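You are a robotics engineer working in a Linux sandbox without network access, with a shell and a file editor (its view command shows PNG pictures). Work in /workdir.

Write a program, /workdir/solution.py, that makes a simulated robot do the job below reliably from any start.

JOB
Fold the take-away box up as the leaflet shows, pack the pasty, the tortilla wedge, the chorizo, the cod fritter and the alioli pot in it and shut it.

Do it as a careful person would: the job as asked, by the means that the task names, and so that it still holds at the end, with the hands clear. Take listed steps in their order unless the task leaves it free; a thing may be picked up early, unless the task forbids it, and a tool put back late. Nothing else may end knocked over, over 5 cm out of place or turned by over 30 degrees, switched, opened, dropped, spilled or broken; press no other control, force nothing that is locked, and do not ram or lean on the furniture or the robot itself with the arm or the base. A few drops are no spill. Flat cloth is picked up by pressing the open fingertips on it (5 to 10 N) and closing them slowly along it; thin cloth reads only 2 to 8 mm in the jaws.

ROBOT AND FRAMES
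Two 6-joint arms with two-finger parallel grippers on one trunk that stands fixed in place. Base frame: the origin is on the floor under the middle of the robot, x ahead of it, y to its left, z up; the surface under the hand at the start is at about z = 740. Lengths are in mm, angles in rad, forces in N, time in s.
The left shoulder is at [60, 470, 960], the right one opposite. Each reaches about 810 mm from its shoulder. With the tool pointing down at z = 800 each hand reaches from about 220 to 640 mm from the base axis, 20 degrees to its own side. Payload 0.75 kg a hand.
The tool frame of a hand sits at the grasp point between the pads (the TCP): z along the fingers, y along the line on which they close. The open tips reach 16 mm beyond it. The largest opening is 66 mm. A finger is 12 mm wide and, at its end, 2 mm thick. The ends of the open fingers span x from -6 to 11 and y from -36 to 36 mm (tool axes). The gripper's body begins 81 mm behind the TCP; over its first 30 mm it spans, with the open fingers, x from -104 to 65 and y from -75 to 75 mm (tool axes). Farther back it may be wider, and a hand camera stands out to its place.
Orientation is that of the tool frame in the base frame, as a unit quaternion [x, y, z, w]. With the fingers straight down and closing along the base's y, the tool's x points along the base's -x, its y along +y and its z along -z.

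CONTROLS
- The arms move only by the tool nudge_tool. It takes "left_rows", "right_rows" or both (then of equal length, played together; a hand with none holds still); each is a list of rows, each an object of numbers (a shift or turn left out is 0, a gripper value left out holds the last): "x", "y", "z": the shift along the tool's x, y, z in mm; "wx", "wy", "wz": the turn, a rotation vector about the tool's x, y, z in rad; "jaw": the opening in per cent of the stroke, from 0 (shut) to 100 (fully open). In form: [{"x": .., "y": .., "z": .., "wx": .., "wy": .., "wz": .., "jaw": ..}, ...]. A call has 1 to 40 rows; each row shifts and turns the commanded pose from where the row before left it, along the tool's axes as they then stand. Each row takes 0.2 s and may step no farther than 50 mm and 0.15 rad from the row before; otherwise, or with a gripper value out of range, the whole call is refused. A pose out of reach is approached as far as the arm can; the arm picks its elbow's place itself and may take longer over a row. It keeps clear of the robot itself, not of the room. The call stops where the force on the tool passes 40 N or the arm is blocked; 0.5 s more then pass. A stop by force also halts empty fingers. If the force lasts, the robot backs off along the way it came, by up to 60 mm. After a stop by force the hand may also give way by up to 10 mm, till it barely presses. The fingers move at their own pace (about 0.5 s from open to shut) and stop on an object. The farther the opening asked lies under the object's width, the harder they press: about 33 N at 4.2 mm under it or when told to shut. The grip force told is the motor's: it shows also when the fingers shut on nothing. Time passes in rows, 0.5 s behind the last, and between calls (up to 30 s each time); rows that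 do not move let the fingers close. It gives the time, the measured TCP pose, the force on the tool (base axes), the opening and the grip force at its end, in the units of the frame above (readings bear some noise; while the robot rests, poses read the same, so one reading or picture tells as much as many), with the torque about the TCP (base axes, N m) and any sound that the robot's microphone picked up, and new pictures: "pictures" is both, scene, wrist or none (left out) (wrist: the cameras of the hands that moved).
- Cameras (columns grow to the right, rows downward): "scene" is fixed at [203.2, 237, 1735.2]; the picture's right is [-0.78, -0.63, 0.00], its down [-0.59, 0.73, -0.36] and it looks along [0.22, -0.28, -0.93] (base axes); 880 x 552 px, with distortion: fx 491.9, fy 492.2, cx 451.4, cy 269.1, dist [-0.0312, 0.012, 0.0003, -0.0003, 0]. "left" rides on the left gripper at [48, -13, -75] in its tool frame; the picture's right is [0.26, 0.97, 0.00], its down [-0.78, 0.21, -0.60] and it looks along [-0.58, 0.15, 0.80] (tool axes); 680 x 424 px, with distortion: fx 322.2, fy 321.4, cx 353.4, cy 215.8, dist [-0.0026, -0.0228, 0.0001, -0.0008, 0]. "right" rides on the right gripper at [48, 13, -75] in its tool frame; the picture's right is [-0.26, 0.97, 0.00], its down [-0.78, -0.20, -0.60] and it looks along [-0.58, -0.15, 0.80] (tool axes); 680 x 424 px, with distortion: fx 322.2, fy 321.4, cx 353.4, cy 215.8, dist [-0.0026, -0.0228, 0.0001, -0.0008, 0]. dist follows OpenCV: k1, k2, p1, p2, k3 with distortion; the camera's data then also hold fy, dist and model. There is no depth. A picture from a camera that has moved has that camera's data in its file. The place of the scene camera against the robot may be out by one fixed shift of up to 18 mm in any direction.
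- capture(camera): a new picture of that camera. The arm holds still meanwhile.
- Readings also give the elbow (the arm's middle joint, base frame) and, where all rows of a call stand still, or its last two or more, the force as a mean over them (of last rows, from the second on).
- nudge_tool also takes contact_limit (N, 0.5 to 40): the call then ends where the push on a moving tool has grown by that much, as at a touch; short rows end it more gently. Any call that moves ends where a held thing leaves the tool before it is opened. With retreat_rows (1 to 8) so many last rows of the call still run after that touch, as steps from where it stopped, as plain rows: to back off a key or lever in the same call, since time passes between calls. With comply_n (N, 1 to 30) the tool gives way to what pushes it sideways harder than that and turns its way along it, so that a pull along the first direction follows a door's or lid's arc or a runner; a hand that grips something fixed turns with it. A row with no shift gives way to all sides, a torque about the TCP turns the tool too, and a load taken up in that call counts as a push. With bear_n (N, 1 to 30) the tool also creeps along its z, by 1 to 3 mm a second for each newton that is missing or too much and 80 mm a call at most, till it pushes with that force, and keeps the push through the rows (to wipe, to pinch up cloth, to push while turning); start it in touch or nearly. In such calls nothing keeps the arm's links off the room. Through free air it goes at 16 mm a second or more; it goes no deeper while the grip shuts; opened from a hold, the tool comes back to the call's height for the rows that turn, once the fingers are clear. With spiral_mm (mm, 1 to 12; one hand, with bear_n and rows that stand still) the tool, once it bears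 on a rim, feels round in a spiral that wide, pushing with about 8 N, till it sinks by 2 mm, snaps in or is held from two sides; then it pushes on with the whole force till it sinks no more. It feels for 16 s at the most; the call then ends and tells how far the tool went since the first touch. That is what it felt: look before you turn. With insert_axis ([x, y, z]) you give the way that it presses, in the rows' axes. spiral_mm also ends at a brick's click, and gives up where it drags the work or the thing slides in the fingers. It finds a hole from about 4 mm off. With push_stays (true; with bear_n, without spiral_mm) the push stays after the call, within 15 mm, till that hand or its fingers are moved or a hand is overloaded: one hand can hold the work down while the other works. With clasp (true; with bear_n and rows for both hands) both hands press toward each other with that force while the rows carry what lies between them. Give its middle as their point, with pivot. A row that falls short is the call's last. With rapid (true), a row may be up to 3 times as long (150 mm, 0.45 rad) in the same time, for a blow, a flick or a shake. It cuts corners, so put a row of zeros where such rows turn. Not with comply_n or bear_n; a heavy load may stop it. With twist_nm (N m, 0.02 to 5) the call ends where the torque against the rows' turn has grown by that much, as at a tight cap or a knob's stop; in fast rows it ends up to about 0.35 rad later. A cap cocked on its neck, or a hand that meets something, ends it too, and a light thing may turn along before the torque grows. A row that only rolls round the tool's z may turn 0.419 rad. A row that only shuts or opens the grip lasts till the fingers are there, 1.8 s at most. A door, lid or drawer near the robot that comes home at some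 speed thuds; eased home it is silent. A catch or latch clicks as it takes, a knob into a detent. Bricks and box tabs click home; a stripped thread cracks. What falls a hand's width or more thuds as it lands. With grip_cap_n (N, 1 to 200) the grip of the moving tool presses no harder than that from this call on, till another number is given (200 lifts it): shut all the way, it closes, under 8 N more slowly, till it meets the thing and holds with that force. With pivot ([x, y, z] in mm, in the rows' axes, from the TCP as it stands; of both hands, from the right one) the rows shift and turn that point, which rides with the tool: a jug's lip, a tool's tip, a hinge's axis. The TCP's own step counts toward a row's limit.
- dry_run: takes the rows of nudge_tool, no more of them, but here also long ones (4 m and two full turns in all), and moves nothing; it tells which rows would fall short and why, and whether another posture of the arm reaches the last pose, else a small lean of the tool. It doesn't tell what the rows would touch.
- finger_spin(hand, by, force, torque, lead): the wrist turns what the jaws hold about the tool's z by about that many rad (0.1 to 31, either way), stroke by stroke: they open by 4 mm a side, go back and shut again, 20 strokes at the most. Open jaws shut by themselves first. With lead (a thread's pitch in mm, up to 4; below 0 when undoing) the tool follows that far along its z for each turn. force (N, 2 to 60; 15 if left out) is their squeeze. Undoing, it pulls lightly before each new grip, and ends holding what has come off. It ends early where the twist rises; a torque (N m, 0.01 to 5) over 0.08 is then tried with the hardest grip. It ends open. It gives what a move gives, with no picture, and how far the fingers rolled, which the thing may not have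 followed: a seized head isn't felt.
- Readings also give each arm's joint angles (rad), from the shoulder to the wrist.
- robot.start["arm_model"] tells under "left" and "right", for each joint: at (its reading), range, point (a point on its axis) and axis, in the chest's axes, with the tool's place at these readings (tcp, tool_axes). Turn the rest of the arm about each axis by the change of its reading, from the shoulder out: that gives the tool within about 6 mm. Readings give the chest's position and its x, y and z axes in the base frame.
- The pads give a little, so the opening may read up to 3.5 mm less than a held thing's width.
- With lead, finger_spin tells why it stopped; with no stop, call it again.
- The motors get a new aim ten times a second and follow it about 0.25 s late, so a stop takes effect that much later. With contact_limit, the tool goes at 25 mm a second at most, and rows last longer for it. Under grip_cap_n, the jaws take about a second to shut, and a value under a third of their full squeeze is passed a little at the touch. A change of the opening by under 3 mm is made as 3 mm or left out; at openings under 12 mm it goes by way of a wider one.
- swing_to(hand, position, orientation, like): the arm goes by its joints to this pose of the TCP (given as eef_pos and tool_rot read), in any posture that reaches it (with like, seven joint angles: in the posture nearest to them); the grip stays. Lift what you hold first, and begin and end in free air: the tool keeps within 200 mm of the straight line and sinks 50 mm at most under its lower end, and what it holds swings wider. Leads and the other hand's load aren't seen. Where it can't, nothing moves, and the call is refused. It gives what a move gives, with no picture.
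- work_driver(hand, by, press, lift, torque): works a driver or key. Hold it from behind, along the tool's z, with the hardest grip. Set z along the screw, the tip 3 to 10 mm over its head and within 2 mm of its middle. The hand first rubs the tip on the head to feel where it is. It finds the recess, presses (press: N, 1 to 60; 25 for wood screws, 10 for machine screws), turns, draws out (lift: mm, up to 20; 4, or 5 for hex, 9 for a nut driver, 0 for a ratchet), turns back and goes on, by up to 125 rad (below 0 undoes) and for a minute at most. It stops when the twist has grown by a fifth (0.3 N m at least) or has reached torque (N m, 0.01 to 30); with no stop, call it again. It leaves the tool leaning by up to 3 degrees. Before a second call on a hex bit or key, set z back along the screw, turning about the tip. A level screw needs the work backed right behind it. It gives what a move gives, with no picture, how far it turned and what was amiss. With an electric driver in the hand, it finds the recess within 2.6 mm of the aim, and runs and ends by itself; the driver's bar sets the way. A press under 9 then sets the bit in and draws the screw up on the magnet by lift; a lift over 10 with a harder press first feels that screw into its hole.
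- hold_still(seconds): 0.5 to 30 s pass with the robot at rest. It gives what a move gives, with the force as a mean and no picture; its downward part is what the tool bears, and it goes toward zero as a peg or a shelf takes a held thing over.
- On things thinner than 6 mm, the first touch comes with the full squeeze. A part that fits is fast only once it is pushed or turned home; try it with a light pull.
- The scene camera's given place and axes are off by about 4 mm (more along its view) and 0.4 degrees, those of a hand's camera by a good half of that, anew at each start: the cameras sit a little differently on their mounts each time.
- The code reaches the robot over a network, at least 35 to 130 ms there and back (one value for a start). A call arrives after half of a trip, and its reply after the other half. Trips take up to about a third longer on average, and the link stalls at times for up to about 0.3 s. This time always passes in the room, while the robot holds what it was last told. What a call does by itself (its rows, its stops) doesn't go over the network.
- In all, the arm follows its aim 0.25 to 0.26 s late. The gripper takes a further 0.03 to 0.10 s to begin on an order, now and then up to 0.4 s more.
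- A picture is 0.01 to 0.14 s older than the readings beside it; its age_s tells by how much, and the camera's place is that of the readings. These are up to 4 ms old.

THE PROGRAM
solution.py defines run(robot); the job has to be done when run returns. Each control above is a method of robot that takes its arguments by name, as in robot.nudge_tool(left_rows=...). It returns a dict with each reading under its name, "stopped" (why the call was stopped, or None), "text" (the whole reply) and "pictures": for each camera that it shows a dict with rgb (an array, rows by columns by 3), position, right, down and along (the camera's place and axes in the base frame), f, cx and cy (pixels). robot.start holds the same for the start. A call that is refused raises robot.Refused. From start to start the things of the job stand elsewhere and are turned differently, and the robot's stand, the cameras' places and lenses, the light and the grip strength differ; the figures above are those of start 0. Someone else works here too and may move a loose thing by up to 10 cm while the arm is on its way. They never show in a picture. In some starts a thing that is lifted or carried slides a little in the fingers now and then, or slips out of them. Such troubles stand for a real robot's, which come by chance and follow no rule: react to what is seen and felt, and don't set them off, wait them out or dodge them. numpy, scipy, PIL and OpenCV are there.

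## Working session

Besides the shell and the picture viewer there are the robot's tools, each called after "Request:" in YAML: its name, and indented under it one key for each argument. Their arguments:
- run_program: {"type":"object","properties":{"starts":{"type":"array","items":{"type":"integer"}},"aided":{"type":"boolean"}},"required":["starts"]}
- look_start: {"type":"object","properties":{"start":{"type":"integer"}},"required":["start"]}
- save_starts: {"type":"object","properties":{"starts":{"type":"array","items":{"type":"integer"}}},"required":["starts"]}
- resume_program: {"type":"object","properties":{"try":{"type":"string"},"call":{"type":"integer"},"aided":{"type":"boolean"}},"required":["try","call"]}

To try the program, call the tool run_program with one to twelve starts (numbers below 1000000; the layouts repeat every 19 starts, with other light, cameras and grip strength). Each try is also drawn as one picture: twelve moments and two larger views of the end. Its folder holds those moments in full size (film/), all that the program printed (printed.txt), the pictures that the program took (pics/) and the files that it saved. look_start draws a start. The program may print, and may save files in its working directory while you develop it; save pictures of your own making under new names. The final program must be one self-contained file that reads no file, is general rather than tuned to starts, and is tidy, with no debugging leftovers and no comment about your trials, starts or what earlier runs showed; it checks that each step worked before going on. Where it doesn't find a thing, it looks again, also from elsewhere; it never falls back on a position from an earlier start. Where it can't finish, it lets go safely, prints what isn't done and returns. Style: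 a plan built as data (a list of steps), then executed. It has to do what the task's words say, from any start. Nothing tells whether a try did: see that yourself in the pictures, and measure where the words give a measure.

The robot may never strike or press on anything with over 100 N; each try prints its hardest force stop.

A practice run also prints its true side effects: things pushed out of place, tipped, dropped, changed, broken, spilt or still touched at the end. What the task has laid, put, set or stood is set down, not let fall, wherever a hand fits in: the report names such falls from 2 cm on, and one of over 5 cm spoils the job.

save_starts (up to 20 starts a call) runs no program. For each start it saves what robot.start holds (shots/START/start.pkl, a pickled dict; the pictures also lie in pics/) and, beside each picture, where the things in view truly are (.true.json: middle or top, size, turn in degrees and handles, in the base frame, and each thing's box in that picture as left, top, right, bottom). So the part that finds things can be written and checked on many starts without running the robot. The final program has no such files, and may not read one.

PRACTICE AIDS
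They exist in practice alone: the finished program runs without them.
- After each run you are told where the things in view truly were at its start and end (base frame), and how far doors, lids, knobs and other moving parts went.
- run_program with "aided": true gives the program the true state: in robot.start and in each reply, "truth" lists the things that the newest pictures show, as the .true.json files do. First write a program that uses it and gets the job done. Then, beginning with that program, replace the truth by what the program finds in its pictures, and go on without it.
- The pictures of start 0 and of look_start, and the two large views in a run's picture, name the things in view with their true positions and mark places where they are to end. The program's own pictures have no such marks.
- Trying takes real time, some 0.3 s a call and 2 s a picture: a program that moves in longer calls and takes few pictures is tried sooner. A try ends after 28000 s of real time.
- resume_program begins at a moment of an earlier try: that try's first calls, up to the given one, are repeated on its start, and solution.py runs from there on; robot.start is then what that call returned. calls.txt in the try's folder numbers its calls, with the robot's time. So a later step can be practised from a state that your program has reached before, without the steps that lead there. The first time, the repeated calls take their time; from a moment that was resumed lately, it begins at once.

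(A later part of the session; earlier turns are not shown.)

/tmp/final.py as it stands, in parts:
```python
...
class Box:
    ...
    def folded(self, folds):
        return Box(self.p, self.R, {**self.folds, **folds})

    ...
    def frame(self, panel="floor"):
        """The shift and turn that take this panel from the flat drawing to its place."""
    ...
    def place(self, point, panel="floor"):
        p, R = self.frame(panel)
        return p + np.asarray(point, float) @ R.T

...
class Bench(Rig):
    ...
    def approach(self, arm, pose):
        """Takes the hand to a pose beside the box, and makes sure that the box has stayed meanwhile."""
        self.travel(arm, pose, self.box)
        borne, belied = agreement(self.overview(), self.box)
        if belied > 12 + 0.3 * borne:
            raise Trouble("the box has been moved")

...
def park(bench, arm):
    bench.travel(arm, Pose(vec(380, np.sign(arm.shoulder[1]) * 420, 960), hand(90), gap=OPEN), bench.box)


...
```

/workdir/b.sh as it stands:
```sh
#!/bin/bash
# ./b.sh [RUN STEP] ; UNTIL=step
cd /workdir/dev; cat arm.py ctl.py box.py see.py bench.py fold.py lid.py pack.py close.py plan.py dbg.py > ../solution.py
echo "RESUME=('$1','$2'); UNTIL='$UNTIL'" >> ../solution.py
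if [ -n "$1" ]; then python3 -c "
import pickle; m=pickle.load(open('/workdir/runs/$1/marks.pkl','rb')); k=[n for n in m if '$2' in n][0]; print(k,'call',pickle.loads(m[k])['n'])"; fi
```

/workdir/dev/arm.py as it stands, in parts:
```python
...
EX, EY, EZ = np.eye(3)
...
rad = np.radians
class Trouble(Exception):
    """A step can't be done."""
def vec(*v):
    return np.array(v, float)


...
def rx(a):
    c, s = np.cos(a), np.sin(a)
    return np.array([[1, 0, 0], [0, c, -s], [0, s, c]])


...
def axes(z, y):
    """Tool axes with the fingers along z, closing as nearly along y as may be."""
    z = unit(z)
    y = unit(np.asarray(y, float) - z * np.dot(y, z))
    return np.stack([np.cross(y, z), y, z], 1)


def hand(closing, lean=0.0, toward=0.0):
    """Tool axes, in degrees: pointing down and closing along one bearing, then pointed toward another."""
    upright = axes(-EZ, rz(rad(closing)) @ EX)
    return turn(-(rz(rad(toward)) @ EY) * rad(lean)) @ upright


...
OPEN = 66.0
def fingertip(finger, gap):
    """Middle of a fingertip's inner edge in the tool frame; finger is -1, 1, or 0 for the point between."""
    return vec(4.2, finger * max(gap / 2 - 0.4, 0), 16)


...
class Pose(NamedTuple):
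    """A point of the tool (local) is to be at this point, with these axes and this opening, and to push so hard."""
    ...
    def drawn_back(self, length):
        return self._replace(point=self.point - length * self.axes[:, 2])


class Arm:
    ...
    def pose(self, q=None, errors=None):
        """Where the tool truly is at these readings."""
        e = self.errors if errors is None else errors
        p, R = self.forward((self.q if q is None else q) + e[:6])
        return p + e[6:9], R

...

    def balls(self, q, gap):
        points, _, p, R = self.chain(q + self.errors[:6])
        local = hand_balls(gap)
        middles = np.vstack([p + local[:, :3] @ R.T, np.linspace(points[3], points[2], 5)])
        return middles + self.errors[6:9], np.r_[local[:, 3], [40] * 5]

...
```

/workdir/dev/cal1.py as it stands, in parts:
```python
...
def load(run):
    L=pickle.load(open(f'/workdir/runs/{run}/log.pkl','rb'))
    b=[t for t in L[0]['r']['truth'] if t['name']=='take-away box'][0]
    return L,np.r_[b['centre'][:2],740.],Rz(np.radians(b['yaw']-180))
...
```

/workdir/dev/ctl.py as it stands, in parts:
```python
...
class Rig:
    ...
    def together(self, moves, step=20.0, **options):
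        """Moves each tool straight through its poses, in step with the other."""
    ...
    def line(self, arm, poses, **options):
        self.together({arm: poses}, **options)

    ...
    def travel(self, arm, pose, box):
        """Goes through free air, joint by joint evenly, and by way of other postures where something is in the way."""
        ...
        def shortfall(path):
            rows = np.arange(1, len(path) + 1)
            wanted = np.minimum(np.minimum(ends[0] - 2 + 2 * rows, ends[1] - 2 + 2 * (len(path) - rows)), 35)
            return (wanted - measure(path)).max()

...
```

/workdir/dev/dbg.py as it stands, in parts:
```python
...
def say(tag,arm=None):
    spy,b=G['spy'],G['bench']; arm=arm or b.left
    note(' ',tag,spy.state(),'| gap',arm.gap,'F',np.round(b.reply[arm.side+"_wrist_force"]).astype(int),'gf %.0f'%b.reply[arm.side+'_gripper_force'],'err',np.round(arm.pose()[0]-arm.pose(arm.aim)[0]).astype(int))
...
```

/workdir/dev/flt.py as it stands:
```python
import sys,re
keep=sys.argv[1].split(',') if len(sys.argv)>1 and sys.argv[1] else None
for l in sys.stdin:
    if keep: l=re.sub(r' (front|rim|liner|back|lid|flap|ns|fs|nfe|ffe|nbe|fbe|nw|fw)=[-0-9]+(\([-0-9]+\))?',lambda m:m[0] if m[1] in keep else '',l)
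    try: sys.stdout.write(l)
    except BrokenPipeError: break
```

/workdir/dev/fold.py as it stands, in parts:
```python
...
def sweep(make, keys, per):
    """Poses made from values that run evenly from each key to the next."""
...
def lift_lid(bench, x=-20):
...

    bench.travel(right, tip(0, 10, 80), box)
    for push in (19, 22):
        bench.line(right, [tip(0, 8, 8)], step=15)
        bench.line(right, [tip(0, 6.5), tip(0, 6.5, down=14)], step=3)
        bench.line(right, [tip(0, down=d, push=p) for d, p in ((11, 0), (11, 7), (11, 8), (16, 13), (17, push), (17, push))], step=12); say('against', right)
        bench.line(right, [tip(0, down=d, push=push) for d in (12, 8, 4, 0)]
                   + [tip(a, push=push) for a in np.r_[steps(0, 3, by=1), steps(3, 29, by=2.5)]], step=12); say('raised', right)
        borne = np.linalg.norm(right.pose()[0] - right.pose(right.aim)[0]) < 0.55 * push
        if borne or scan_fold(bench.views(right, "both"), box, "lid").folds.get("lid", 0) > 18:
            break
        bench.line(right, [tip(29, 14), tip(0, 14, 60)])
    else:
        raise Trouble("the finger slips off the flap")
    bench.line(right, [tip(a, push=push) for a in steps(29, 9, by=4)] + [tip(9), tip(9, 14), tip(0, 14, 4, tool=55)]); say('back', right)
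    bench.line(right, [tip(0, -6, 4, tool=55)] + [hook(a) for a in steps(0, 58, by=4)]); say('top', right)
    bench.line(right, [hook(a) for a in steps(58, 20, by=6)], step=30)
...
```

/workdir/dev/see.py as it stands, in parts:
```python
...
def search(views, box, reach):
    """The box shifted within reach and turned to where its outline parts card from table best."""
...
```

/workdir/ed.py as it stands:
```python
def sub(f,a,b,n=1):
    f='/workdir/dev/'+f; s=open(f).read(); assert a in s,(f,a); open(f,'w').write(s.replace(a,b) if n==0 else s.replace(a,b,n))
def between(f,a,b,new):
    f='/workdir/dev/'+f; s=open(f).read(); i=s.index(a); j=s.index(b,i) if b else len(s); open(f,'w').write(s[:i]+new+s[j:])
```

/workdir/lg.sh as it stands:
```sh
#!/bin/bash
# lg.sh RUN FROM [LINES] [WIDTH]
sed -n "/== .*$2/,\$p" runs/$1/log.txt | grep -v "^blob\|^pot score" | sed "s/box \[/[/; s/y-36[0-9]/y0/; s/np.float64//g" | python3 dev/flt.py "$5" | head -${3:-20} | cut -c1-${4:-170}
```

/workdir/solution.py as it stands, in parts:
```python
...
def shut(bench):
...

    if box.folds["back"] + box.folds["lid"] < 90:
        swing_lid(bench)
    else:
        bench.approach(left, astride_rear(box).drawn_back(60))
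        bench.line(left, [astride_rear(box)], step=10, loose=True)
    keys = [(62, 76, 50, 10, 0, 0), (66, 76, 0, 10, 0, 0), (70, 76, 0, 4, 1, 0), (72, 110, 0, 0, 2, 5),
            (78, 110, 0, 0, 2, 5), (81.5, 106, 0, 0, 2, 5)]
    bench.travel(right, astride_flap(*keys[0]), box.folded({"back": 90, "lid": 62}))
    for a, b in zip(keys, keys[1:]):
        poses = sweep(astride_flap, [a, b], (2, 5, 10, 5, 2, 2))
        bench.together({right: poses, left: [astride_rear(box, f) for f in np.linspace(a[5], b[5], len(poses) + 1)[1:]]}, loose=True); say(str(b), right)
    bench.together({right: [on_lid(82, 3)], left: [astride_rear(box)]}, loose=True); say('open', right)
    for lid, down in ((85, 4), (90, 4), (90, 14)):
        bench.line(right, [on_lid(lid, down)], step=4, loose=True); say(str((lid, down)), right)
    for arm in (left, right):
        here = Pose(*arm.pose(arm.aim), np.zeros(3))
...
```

```bash
cd /workdir; for r in 086_start42 084_start13; do sed -n '/== pack the cod/,/lifted/p' runs/$r/log.txt | sed 's/blob[^;]*; //g; s/box \[.*| gap/gap/' | cut -c1-110 | grep -v "look\|Style"; done; echo; for r in $(cd runs; ls -d 085_* 086_*); do grep -a -A6 "^  astride" runs/$r/log.txt | head -7 | python3 -c "
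import sys,re
print('$r'[4:], ' | '.join('/'.join((re.search(k+r'=(\d+)',l) or [0,'-'])[1] for k in('back','lid','flap')) for l in list(sys.stdin)[1:6]))"; done
```

```text
== pack the cod fritter #334 t=998 real=1679
  food cod fritter [ 512.7 -205.9] 98 d [ 2.7 -0.9] -0 z 758
  food cod fritter [ 513. -205.] 99 d [ 3. -0.] 1 z 758
  down #342 gap 54.0 F [-6 -2  4] gf 0 err [-1  0  0]
  shut #343 gap 0.0 F [-3  0  1] gf 0 err [2 1 0]
TROUBLE the cod fritter is not in the hand
  food cod fritter [ 436.9 -209.2] 97 d [ 2.9 -1.2] 1 z 758
  food cod fritter [ 436.9 -207.2] 97 d [2.9 0.8] 1 z 758
  down #362 gap 54.0 F [-4 -2  4] gf 0 err [1 1 2]
  shut #363 gap 35.2 F [-4 -1  3] gf 2 err [2 1 1]
  lifted #364 gap 35.2 F [ 0  0 -6] gf 2 err [2 0 2]
== pack the cod fritter #317 t=938 real=1424
  food cod fritter [ 512.  -152.3] 98 d [2.  2.7] -0 z 758
  food cod fritter [ 512.4 -151.2] 99 d [2.4 3.8] 1 z 758
  down #325 gap 53.8 F [-3 -1  4] gf 0 err [ 1 -1  1]
  shut #326 gap 0.0 F [-4 -1  3] gf 26 err [ 2 -1  0]
TROUBLE the cod fritter is not in the hand
  food cod fritter [ 575.5 -124.2] 96 d [2.5 3.8] -2 z 758
  food cod fritter [ 574.9 -123.9] 98 d [1.9 4.1] 0 z 758
  down #346 gap 54.0 F [-6 -4  3] gf 0 err [ 2 -1  2]
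  shut #347 gap 32.3 F [4 2 3] gf 5 err [3 1 2]
  lifted #348 gap 32.5 F [10  5 -5] gf 5 err [3 0 2]

start10 87/77/76 | 87/77/76 | 86/80/106 | 87/86/107 | 87/89/106
start13 87/77/70 | 87/78/70 | 86/80/97 | 87/85/100 | 87/89/100
start20 90/72/77 | 90/73/77 | 86/79/112 | 86/83/112 | 88/84/112
start21 90/74/77 | 90/74/77 | 86/80/104 | 87/86/106 | 87/89/106
start22 90/70/77 | 90/71/77 | 86/78/110 | 86/84/110 | 87/87/108
start24 90/69/77 | 90/70/77 | 86/76/106 | 86/82/108 | 87/85/106
start31 89/74/77 | 89/74/77 | 86/79/107 | 87/85/108 | 87/88/108
start35 90/73/77 | 90/74/77 | 86/80/106 | 87/85/106 | 87/87/105
start38 90/69/77 | 90/70/77 | 86/77/109 | 86/83/114 | 87/86/111
start9 90/70/77 | 90/71/77 | 86/78/107 | 86/83/111 | 87/84/111
start15 88/73/77 | 88/74/77 | 86/78/108 | 86/83/110 | 87/87/107
start42 90/77/78 | 90/77/78 | 86/83/73 | 86/83/72 | 86/83/71
start44 90/72/77 | 90/72/77 | 86/79/105 | 86/84/110 | 87/88/105
start45 90/71/78 | 90/72/78 | 86/78/106 | 86/83/108 | 87/86/107
start46 90/71/77 | 90/71/77 | 86/78/108 | 86/83/109 | 87/86/109
start49 90/71/77 | 90/71/77 | 86/78/108 | 86/82/109 | 87/86/105
start52 90/70/77 | 90/70/77 | 86/78/109 | 86/83/112 | 87/85/110
start55 90/70/77 | 90/70/77 | 87/77/103 | 86/83/106 | 87/86/104
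start56 90/73/77 | 90/73/77 | 86/80/104 | 87/86/107 | 87/89/105
start58 90/72/77 | 90/72/77 | 86/78/106 | 86/83/107 | 87/86/105
```

```bash
cd /workdir; cat > dev/close.py <<'E'


# ---------------------------------------------------------------- shutting

AJAR = 58  # with the lid bent no farther than this, the flap hangs well above the front wall


def swing_lid(bench):
    """The right hand blocks the front wall; the left pushes the lid over, sliding down it to stand the back wall up.

    The push has to come close to the lid's crease: if that gives first, the wings run into the ears.
    """
    left, right, box = bench.left, bench.right, bench.box

    def block(off, z):
        return Pose(box.place((0, 104 + off, z)), box.R @ hand(-90, 45, -90), gap=0)

    def behind(back, lid, r, dip, gap, push=0, off=0, drag=0):
        shape = box.folded({"back": back, "lid": lid})
        R = box.R @ rx(-rad(dip)) @ axes(EY, -EZ)
        return Pose(shape.place((0, -149.5 - r, -off), "lid"), R, fingertip(-1, gap), gap,
                    shape.frame("lid")[1] @ vec(0, drag, push))

    if box.folds["back"] < 35:
        now = box.folds["back"], box.folds["lid"], 175, 10, 30, 0
        rising = [(30, 36, 150, 10, 30, 1, 0, 1), (34, 37, 70, 16, 24, 2, 0, 2), (45, 36, 15, 29, 24, 3, 0, 3),
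                  (68, 34, 12, 32, 28, 5, 0, 2)]
    else:
        now, rising = (box.folds["back"], box.folds["lid"], 12, 32, 28, 0), []
    keys = [(*now, 14, 0), (*now, 0, 0), *rising, (91, 33, 12, 32, 33, 7, 0, 1), (91, 35, 45, 34, OPEN, 7, 0, 0),
            (91, 48, 45, 42, OPEN, 6, 0, 2), (91, AJAR, 45, 49, OPEN, 6, 0, 1)]
    start = behind(*keys[0])
    bench.approach(right, block(30, 70))
    bench.line(right, [block(12, 27), block(2, 27)], step=15); say('stop', right)
    bench.travel(left, start._replace(point=start.point - 50 * box.R[:, 1]), box)
    bench.line(left, [start]); say('under')
    for a, b in zip(keys, keys[1:]):
        bench.line(left, sweep(behind, [a, b], (4, 2, 10, 5, 8, 2, 4, 2)), loose=True); say(str(b))
    bench.line(left, [astride_rear(box, AJAR)] * 2, loose=True); say('astride')
    bench.line(right, [block(40, 70)])


def astride_rear(box, lid, forward=0):
    """One finger on the back wall and one on the half-shut lid."""
    shape = box.folded({"back": 90, "lid": lid})
    top, wall = shape.place((0, -194.5, 0), "lid"), shape.place((0, -130, 0), "back")
    gap = np.linalg.norm(top - wall) + 0.8
    return Pose(wall, axes(np.cross(top - wall, box.R[:, 0]), wall - top), fingertip(1, gap), gap,
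                forward * box.R[:, 1] - 6 * EZ)


def shut(bench):
    """With the left hand astride the rear, the right one bends the flap in behind the front wall and presses the lid home."""
    left, right, box = bench.left, bench.right, bench.box

    def astride_flap(lid, flap, off=0, wide=0, down=0, back=0):
        shape = box.folded({"back": 90, "lid": lid, "flap": flap})
        top, face = shape.place((0, -302.5, 0), "lid"), shape.place((0, -369.5, -wide), "flap")
        gap = min(np.linalg.norm(face - top) + 0.8, OPEN)
        R = axes(np.cross(face - top, box.R[:, 0]), top - face)
        return Pose(top - off * R[:, 2], R, fingertip(1, gap), gap, -down * EZ - back * box.R[:, 1])

    def on_lid(lid, down):
        top = box.folded({"back": 90, "lid": lid}).place((0, -302.5, 0), "lid")
        return Pose(top, box.R @ hand(-90, 4, -90), fingertip(1, OPEN), OPEN, -down * EZ)

    swing_lid(bench)
    bend = np.clip(box.folds["flap"], 45, 76)
    keys = [(AJAR, bend, 50, 10, 0, 0), (64, bend, 0, 10, 0, 0), (69, 76, 0, 4, 1, 0), (71, 110, 0, 0, 2, 5),
            (78, 110, 0, 0, 2, 5), (81.5, 106, 0, 0, 2, 5)]
    rear = [(AJAR, 0), (AJAR, 0), (AJAR, 0), (60, 5), (65, 5), (66, 5)]
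    bench.travel(right, astride_flap(*keys[0]), box.folded({"back": 90, "lid": AJAR}))
    for k in range(len(keys) - 1):
        poses = sweep(astride_flap, keys[k:k + 2], (2, 5, 10, 5, 2, 2))
        backing = [astride_rear(box, *values) for values in np.linspace(*rear[k:k + 2], len(poses) + 1)[1:]]
        bench.together({right: poses, left: backing}, loose=True); say(str(keys[k + 1]), right)
        if right.shortfall() > 13:
            raise Trouble("the flap has caught on the front wall")
    bench.together({right: [on_lid(82, 3)], left: [astride_rear(box, 66)]}, loose=True); say('open', right)
    for lid, down in ((85, 4), (90, 4), (90, 15)):
        bench.line(right, [on_lid(lid, down)], step=4, loose=True); say(str((lid, down)), right)
    for arm in (left, right):
        here = Pose(*arm.pose(arm.aim), np.zeros(3))
        bench.line(arm, [here.drawn_back(length) for length in (0, 10, 90)], step=15); say('off', arm)
    bench.box = box.folded({"back": 89, "lid": 92, "flap": 87})
    park(bench, right)
E
cat > /tmp/e.py <<'E'
import sys; sys.path.insert(0,'/workdir')
from ed import *
sub('arm.py','    def balls(self','''    def shortfall(self):
        """How far the tool is held off from where it was sent."""
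        return np.linalg.norm(self.pose()[0] - self.pose(self.aim)[0])

    def balls(self''')
sub('fold.py','np.linalg.norm(right.pose()[0] - right.pose(right.aim)[0]) < 0.55 * push','right.shortfall() < 0.55 * push')
E
python3 /tmp/e.py; ./b.sh; cd dev; python3 fake.py 3 13 2>&1 | grep -a "shut\|rror\|Trouble" | cut -c1-170; cd ..; grep -ah "^  (7[0-9], \|^  (81.5\|^  (66, 76" runs/08[56]_*/log.txt | python3 -c "
import sys,re,numpy as np
v=sorted(round(float(np.linalg.norm([int(x) for x in re.search(r'err \[(.*)\]',l)[1].split()]))) for l in sys.stdin if 'gap' in l and 'flap' in l); print(v[-25:])"
```

```text
3 | shut the box | r jump 0.19 reach 602 q4 0.60 lim 0.26 room 10 rows 163 | l jump 0.15 reach 524 q4 0.61 lim 0.28 room 26 rows 151 | 0.1s
13 shut the box TROUBLE the right hand can't reach [374. -11. 942.]
[6, 6, 6, 6, 6, 7, 7, 7, 7, 7, 7, 7, 7, 7, 7, 8, 8, 9, 9, 9, 9, 9, 10, 29, 46]
```

```bash
cd /workdir; cat > /tmp/e.py <<'E'
import sys; sys.path.insert(0,'/workdir')
from ed import *
sub('close.py','(AJAR, bend, 50, 10, 0, 0), (64, bend','(62, bend, 42, 10, 0, 0), (65, bend')
sub('close.py','box.folded({"back": 90, "lid": AJAR}))','box.folded({"back": 90, "lid": 62}))')
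E
python3 /tmp/e.py; ./b.sh; cd dev; python3 fake.py 3 13 16 2>&1 | grep -a "shut\|rror\|Trouble" | cut -c1-170; sed -n 28,40p fake.py | cut -c1-220
```

```text
    for step in PLAN[1:]:
        b.m={}; t0=time.time()
        if step.do is pack: b.width=FOODS[step.given[0]].width
        try:
            step.do(b,*step.given)
            if step.folds: b.look()
        except Trouble as e: print(n,step.name,'TROUBLE',e)
        bad=any(m['jump']>.45 or m['reach']>600 or m['q4']<.2 or m['lim']<.1 or m['room']<8 for m in b.m.values())
        if verbose or bad or (only and only in step.name): print(n,step.name[:28],*[s+' '+' '.join(f'{k} {v:.2f}' if abs(v)<5 else f'{k} {v:.0f}' for k,v in m.items()) for s,m in b.m.items()],'%.1fs'%(time.time()-t0),sep
if __name__=='__main__':
    for n in sys.argv[1:]: dry(int(n),len(sys.argv)==2)
```

```bash
cd /workdir; ./b.sh 086_start42 shut
```

```text
shut the box call 385
```

Request:
resume_program:
  try: "086_start42"
  call: 385
  aided: true

```text
start 42: the program ran to its end; ended at 1230 s after 53 calls; force stops 1, the hardest at 40 N; side effects: none; picture: runs/087_start42/film.png
truly, at the start (base frame, mm): take-away box middle [473.0, 336.0, 741.0], turned 178.0 degrees; pasty middle [328.0, -205.0, 754.0], turned -86.0 degrees; take-away box inside top [473.0, 334.0, 743.0], turned 178.0 degrees; tortilla wedge middle [390.0, -205.0, 757.0], turned -90.0 degrees; chorizo middle [452.0, -205.0, 756.0], turned -96.0 degrees; cod fritter middle [510.0, -205.0, 758.0], turned -82.0 degrees; alioli pot middle [572.0, -205.0, 759.0], turned -90.0 degrees; take-away box right lid wing middle [351.0, 91.0, 741.0], turned to 0.0 degrees (shut 90.0, open 0.0); black order tray middle [450.0,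 -205.0, 746.0], turned -90.0 degrees; take-away box right back ear middle [347.0, 216.0, 741.0], turned to 0.0 degrees (shut 90.0, open 0.0); take-away box lid flap middle [457.0, -26.0, 741.0], turned to 0.0 degrees (shut 90.0, open 0.0); take-away box lid middle [462.0, 90.0, 741.0], turned to 0.0 degrees (shut 90.0, open 0.0); take-away box back wall middle [467.0, 210.0, 741.0], turned to -0.0 degrees (shut 90.0, open 0.0); take-away box right side middle [352.0, 341.0, 741.0], turned to 0.0 degrees (shut 90.0, open 0.0); take-away box left lid wing middle [573.0, 82.0, 741.0], turned to 0.0 degrees (shut 90.0, open 0.0); take-away box left back ear middle [588.0, 206.0, 741.0], turned to 0.0 degrees (shut 90.0, open 0.0)
truly, at the end (base frame, mm): take-away box middle [374.0, 21.0, 741.0], turned -2.0 degrees; take-away box inside top [374.0, 23.0, 743.0], turned -2.0 degrees; take-away box back wall middle [378.0, 123.0, 766.0], turned to 88.8 degrees (shut 90.0, open 0.0); take-away box lid middle [374.0, 27.0, 786.0], turned to 93.2 degrees (shut 90.0, open 0.0); take-away box left lid wing middle [282.0, 28.0, 767.0], turned to 91.1 degrees (shut 90.0, open 0.0); take-away box left side middle [277.0, 25.0, 766.0], turned to 89.4 degrees (shut 90.0, open 0.0); burger press plunger middle [610.0, -620.0, 1042.0], slid to -0.0 (shut 0.0, open 85.0); take-away box right lid wing middle [466.0, 21.0, 767.0], turned to 90.0 degrees (shut 90.0, open 0.0); take-away box right side middle [470.0, 18.0, 766.0], turned to 89.4 degrees (shut 90.0, open 0.0); black order tray middle [450.0, -205.0, 746.0], turned -90.0 degrees; take-away box wall top middle [370.0, -77.0, 790.0], turned to 81.0 degrees (shut 90.0, open 0.0); take-away box inner wall middle [370.0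, -73.0, 767.0], turned to 98.0 degrees (shut 90.0, open 0.0); take-away box lid flap middle [370.0, -69.0, 763.0], turned to 86.9 degrees (shut 90.0, open 0.0); take-away box front wall middle [370.0, -80.0, 766.0], turned to 89.5 degrees (shut 90.0, open 0.0); mince ball middle [585.0, -789.0, 893.0], turned -90.0 degrees
truly, parts that move: take-away box right lid wing turns from 90 (shut) to 0 (open) degrees: 0 at the start, 0 to 157.3 on the way, 90 at the end; take-away box right back ear turns from 90 (shut) to 0 (open) degrees: 0 at the start, -7.8 to 149.4 on the way, 89.5 at the end; take-away box lid flap turns from 90 (shut) to 0 (open) degrees: 0 at the start, -9.6 to 136.9 on the way, 86.9 at the end; take-away box lid turns from 90 (shut) to 0 (open) degrees: 0 at the start, 0 to 93.2 on the way, 93.2 at the end; take-away box back wall turns from 90 (shut) to 0 (open) degrees: -0 at the start, -0.1 to 90.5 on the way, 88.8 at the end; take-away box right side turns from 90 (shut) to 0 (open) degrees: 0 at the start, 0 to 139.6 on the way, 89.4 at the end; take-away box left lid wing turns from 90 (shut) to 0 (open) degrees: 0 at the start, 0 to 159.4 on the way, 91.1 at the end; take-away box left back ear turns from 90 (shut) to 0 (open) degrees: 0 at the start, -0.9 to 147.2 on the way, 89.5 at the end
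shut the box | stopped in row 3 (left hand): the force on the tool passed its;
ALL DONE
real 151 s
```

```bash
cd /workdir; ./lg.sh 087_start42 "shut the box" 40 150 back,lid,flap,nbe | sed 's/ y-18[0-9] t0//; s/ gf [0-9]*//'; python3 - <<'E'
import pickle,numpy as np
L=pickle.load(open('/workdir/runs/086_start42/log.pkl','rb'))
for i in range(385,392):
    n,k,r=L[i]; print(i+1,n,{a:len(b) for a,b in k.items() if 'rows' in a},r.get('left_eef_pos'),r.get('left_wrist_force'))
E
```

```text
== shut the box #385 t=0 real=0
  approach 266/0
  stop #389 [374, 24, 741] flap=78 | gap 0.0 F [-4 -4  4] err [-1  1  0]
   STOP #391 stopped in row 3 (left hand): the force on the tool passed its limit at 40 N (the readings are from after the 
TROUBLE stopped in row 3 (left hand): the force on the tool passed its limit at 40 N (the readings are from after the stop); the commanded pose is now
scan back 0 -1947;scan lid 24 -1400;scan flap 80 0;  look #406 464/6 [377.8  28.3] 179.0 d [ 3.8 -0.7] -0.0 back=4 lid=21 flap=79(78) nbe=89
  approach 268/0
  stop #409 [374, 29, 741] flap=78 | gap 0.0 F [-5 -4  4] err [-1  0 -1]
  under #411 [374, 29, 741] flap=78 lid=22 | gap 29.9 F [2 6 9] err [ 8 10  8]
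  ((3.9487143650643937), (21.40793606400141), 175, 10, 30, 0, 0, 0) #412 [374, 29, 741] flap=78 lid=22 | gap 29.9 F [ 4  2 -9] err [ 1  
  (30, 36, 150, 10, 30, 1, 0, 1) #413 [374, 29, 741] lid=43 flap=78 | gap 29.9 F [ 4  1 -6] err [-2  0 -1]
  (34, 37, 70, 16, 24, 2, 0, 2) #414 [374, 27, 741] lid=47 back=27 | gap 24.0 F [-5  3  6] err [-1  0 -1]
  (45, 36, 15, 29, 24, 3, 0, 3) #415 [374, 26, 741] back=38 lid=43 nbe=85 | gap 23.6 F [-4  6  4] err [ 0  4 -3]
  (68, 34, 12, 32, 28, 5, 0, 2) #416 [374, 25, 741] back=63 nbe=87 lid=42 | gap 26.4 F [ 3  3 -6] err [ 1  2 -1]
  (91, 33, 12, 32, 33, 7, 0, 1) #417 [374, 25, 741] back=90 nbe=90 lid=41 | gap 32.8 F [-4  4  9] err [ 0 -1  0]
  (91, 35, 45, 34, 66.0, 7, 0, 0) #418 [374, 25, 741] back=90 nbe=90 lid=39 | gap 65.9 F [ 0  2 -6] err [-3 -1 -3]
  (91, 48, 45, 42, 66.0, 6, 0, 2) #419 [374, 25, 741] back=90 nbe=90 lid=52 | gap 66.0 F [-1  1 -3] err [-3  0 -3]
  (91, 58, 45, 49, 66.0, 6, 0, 1) #420 [374, 25, 741] back=90 nbe=90 flap=78 | gap 66.0 F [-1  1 -3] err [-3  1 -3]
  astride #421 [374, 25, 741] back=90 nbe=90 lid=61 | gap 60.4 F [ 1 -1  4] err [-2  1 -4]
  (65, (76.0), 0, 10, 0, 0) #425 [374, 25, 741] flap=78 back=90 nbe=90 lid=63 | gap 64.0 F [10 12  0] err [0 2 2]
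  (69, 76, 0, 4, 1, 0) #426 [374, 25, 741] flap=78 back=90 nbe=90 lid=68 | gap 60.1 F [ 8 10 -2] err [0 0 1]
  (71, 110, 0, 0, 2, 5) #427 [374, 27, 741] flap=108 back=86 nbe=89 lid=76 | gap 43.1 F [ 8  6 -2] err [-1  1  0]
  (78, 110, 0, 0, 2, 5) #428 [374, 27, 741] flap=110 back=86 nbe=89 lid=83 | gap 43.0 F [1 0 4] err [-1  2 -1]
  (81.5, 106, 0, 0, 2, 5) #429 [374, 26, 741] flap=110 back=87 nbe=89 lid=85 | gap 43.2 F [1 0 4] err [-2  2 -1]
  open #430 [374, 21, 741] back=88 flap=92 nbe=89 lid=84 | gap 66.0 F [-6 -6  3] err [-2  1 -2]
  (85, 4) #431 [374, 21, 741] back=89 flap=91 nbe=90 | gap 66.0 F [-4 -2  2] err [-3 -1 -6]
  (90, 4) #432 [374, 21, 741] back=89 flap=88 nbe=90 | gap 66.0 F [1 2 4] err [-3 -1 -4]
  (90, 15) #433 [374, 21, 741] back=89 flap=87 nbe=90 | gap 66.0 F [ 3  4 16] err [-3  0 -4]
  off #434 [374, 21, 741] flap=87 lid=93 back=89 | gap 57.3 F [ 7 -4 -4] err [ 0 -1 -1]
  off #435 [374, 21, 741] back=89 flap=87 nbe=90 lid=93 | gap 66.0 F [-1  1 -4] err [2 0 4]
scan back 88 0;scan lid 88 0;scan flap 56 0;  look #438 312/1 [377.7  22.1] 177.8 d [3.7 1.1] -0.2 back=90(89) lid=92(93) flap=87 nbe=89
386 nudge_tool {'right_rows': 37} [351.1, 216.3, 1038.5] [1.7, 0.5, -0.6]
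387 nudge_tool {'right_rows': 9} [351.1, 216.3, 1038.5] [0.8, 0.0, -0.2]
388 capture {} None None
389 nudge_tool {'right_rows': 5} [351.1, 216.3, 1038.5] [0.5, -0.1, -0.5]
390 nudge_tool {'left_rows': 30} [388.4, 403.5, 803.2] [-0.9, 0.4, 28.5]
391 nudge_tool {'left_rows': 3} [391.0, 362.4, 802.7] [2.7, 6.5, 10.1]
392 nudge_tool {'left_rows': 4} [382.0, 345.0, 803.5] [4.7, 2.5, -7.9]
```

```bash
cd /workdir; cat > /tmp/e.py <<'E'
import sys; sys.path.insert(0,'/workdir')
from ed import *
sub('close.py','175, 10, 30, 0\n','178, 21, 12, 0\n')
sub('close.py','(30, 36, 150, 10, 30, 1, 0, 1)','(30, 36, 150, 12, 12, 1, 0, 1)')
E
python3 /tmp/e.py; cat > dev/fs.py <<'E'
import pickle,sys,numpy as np,collections
T=collections.defaultdict(list)
for f in sys.argv[1:]:
    L=pickle.load(open(f'runs/{f}/log.pkl','rb')); M=pickle.load(open(f'runs/{f}/marks.pkl','rb'))
    marks=[(k,pickle.loads(v)['n']) for k,v in M.items()]+[('',len(L))]
    for (k,a),(_,b) in zip(marks,marks[1:]):
        for s in('left','right'):
            v=[(np.linalg.norm(r[s+'_wrist_force']),i-a,np.round(r[s+'_wrist_force']).astype(int).tolist()) for i,(n,_,r) in enumerate(L) if a<=i<b and s+'_wrist_force' in r]
            if v: T[k,s].append((*max(v),f[4:]))
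for (k,s),v in T.items():
    v.sort(); med=v[len(v)//2][0]
    if v[-1][0]>21: print(f'{k[:26]:26} {s[0]} med {med:.0f} top',*[f'{x[0]:.0f}@{x[1]}{x[2]}{x[3][5:]}'.replace(' ','') for x in v[-3:]])
E
python3 dev/fs.py $(cd runs; ls -d 085_* 086_*)
```

```text
gauge the right arm        r med 18 top 20@2[-13,-15,-2]52 21@4[13,16,4]58 21@5[14,16,4]20
take hold of the flap      l med 30 top 33@21[-4,3,32]10 34@21[-3,3,33]22 35@22[-5,9,34]38
take hold of the flap      r med 22 top 28@18[-10,-26,7]35 30@18[-10,-26,12]24 31@44[-9,-28,10]38
fold up the near side      l med 18 top 26@7[-11,7,22]10 28@7[-11,9,24]24 30@8[-11,5,27]44
roll the front wall over t l med 22 top 28@16[-9,3,26]42 28@16[-7,4,27]21 29@24[-14,8,25]52
fold up the back wall      l med 28 top 31@10[1,0,31]21 31@7[4,-2,31]13 33@8[-3,3,32]42
fold up the back wall      r med 19 top 20@7[-12,-13,-9]49 20@8[-11,-14,-9]31 22@8[-13,-14,-11]46
fold the near wing         r med 29 top 31@4[6,8,29]31 31@3[8,10,28]21 32@4[8,6,30]46
press the crease of the ne r med 28 top 30@4[6,10,27]13 30@4[-7,-8,28]38 31@5[6,8,29]9
fold the far wing          r med 27 top 29@1[-1,-2,29]56 29@9[-1,0,29]49 29@7[-1,1,29]22
press the crease of the fa r med 28 top 29@9[-1,-2,29]55 30@8[-5,-5,29]58 32@8[-9,-10,30]9
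fold the flap              r med 28 top 29@4[-2,-1,29]58 29@10[0,0,29]55 31@1[-3,-2,30]9
shut the box               l med 12 top 12@32[-10,7,-4]58 13@32[-10,6,-3]38 29@4[-1,0,28]42
shut the box               r med 17 top 18@27[2,4,18]22 18@26[2,4,18]15 35@23[6,-6,34]42
```

```bash
cd /workdir; wc -l dev/*.py; cat b.sh; cat final.py
```

```text
   263 dev/arm.py
   139 dev/bench.py
    92 dev/box.py
    68 dev/cal1.py
    40 dev/cal2.py
    30 dev/cal3.py
    86 dev/close.py
   153 dev/ctl.py
    58 dev/dbg.py
    20 dev/e1.py
    17 dev/e10.py
    10 dev/e11.py
    25 dev/e12.py
    20 dev/e2.py
    30 dev/e3.py
    36 dev/e4.py
    31 dev/e5.py
    21 dev/e6.py
    26 dev/e7.py
    29 dev/e8.py
    22 dev/e9.py
    26 dev/e_cal.py
    20 dev/e_servo.py
    31 dev/e_shape.py
     9 dev/f1.py
    24 dev/f2.py
    14 dev/f3.py
    13 dev/f4.py
    38 dev/fake.py
     6 dev/flt.py
   339 dev/fold.py
   132 dev/fold_old.py
    12 dev/fs.py
    70 dev/kin.py
    12 dev/lg.py
   139 dev/lid.py
    12 dev/moves.py
   202 dev/pack.py
    10 dev/pk.py
    92 dev/plan.py
    18 dev/s1.py
    34 dev/s2.py
    25 dev/s3.py
    21 dev/s4.py
    24 dev/s5.py
    29 dev/s6.py
   268 dev/see.py
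    24 dev/servo.py
    28 dev/servo2.py
     6 dev/shp.py
    40 dev/srch.py
     8 dev/t1.py
    38 dev/tips.py
    12 dev/v1.py
    25 dev/v2.py
    15 dev/v3.py
    13 dev/v4.py
    23 dev/v5.py
    18 dev/v6.py
    13 dev/v7.py
    11 dev/v8.py
  3110 total
#!/bin/bash
# ./b.sh [RUN STEP] ; UNTIL=step
cd /workdir/dev; cat arm.py ctl.py box.py see.py bench.py fold.py lid.py pack.py close.py plan.py dbg.py > ../solution.py
echo "RESUME=('$1','$2'); UNTIL='$UNTIL'" >> ../solution.py
if [ -n "$1" ]; then python3 -c "
import pickle; m=pickle.load(open('/workdir/runs/$1/marks.pkl','rb')); k=[n for n in m if '$2' in n][0]; print(k,'call',pickle.loads(m[k])['n'])"; fi
"""Builds the final solution.py: the dev sources without any logging."""
import ast,builtins,re,sys
src=''.join(open(f'/workdir/dev/{n}.py').read() for n in 'arm ctl box see bench fold lid pack close plan'.split())
lines=src.split('\n'); cuts=[]
for node in ast.walk(ast.parse(src)):
    if isinstance(node,ast.Expr) and isinstance(node.value,ast.Call) and getattr(node.value.func,'id','') in('say','note','report','tell'):
        assert node.lineno==node.end_lineno; cuts.append((node.lineno-1,node.col_offset,node.end_col_offset))
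for i,a,b in sorted(cuts,reverse=True):
    l=lines[i]; head=l[:a]
    lines[i]=(head[:-2]+l[b:]) if head.endswith('; ') else None if not head.strip() and not l[b:] else 1/0
out='\n'.join(l for l in lines if l is not None)
tree=ast.parse(out); names=[n for n in ast.walk(tree) if isinstance(n,ast.Name)]
defined={n.id for n in names if not isinstance(n.ctx,ast.Load)}|{n.name for n in ast.walk(tree) if isinstance(n,(ast.FunctionDef,ast.ClassDef,ast.ExceptHandler))}|{a.arg for a in ast.walk(tree) if isinstance(a,ast.arg)}|{(a.asname or a.name) for a in ast.walk(tree) if isinstance(a,ast.alias)}
used={n.id for n in names if isinstance(n.ctx,ast.Load)}|{n.attr for n in ast.walk(tree) if isinstance(n,ast.Attribute) and isinstance(n.ctx,ast.Load)}
print('undefined',{n.id for n in names}-defined-set(dir(builtins)),'unused',{d for d in defined-used if d and not d.startswith('_')})
print('attributes never read',{n.attr for n in ast.walk(tree) if isinstance(n,ast.Attribute)}-used,'| lines',out.count('\n'),'longest',max(map(len,out.split('\n'))),'semicolons',[l for l in out.split('\n') if '; ' in l and '"""' not in l][:3])
open(sys.argv[1] if len(sys.argv)>1 else '/workdir/solution.py','w').write(out)
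```

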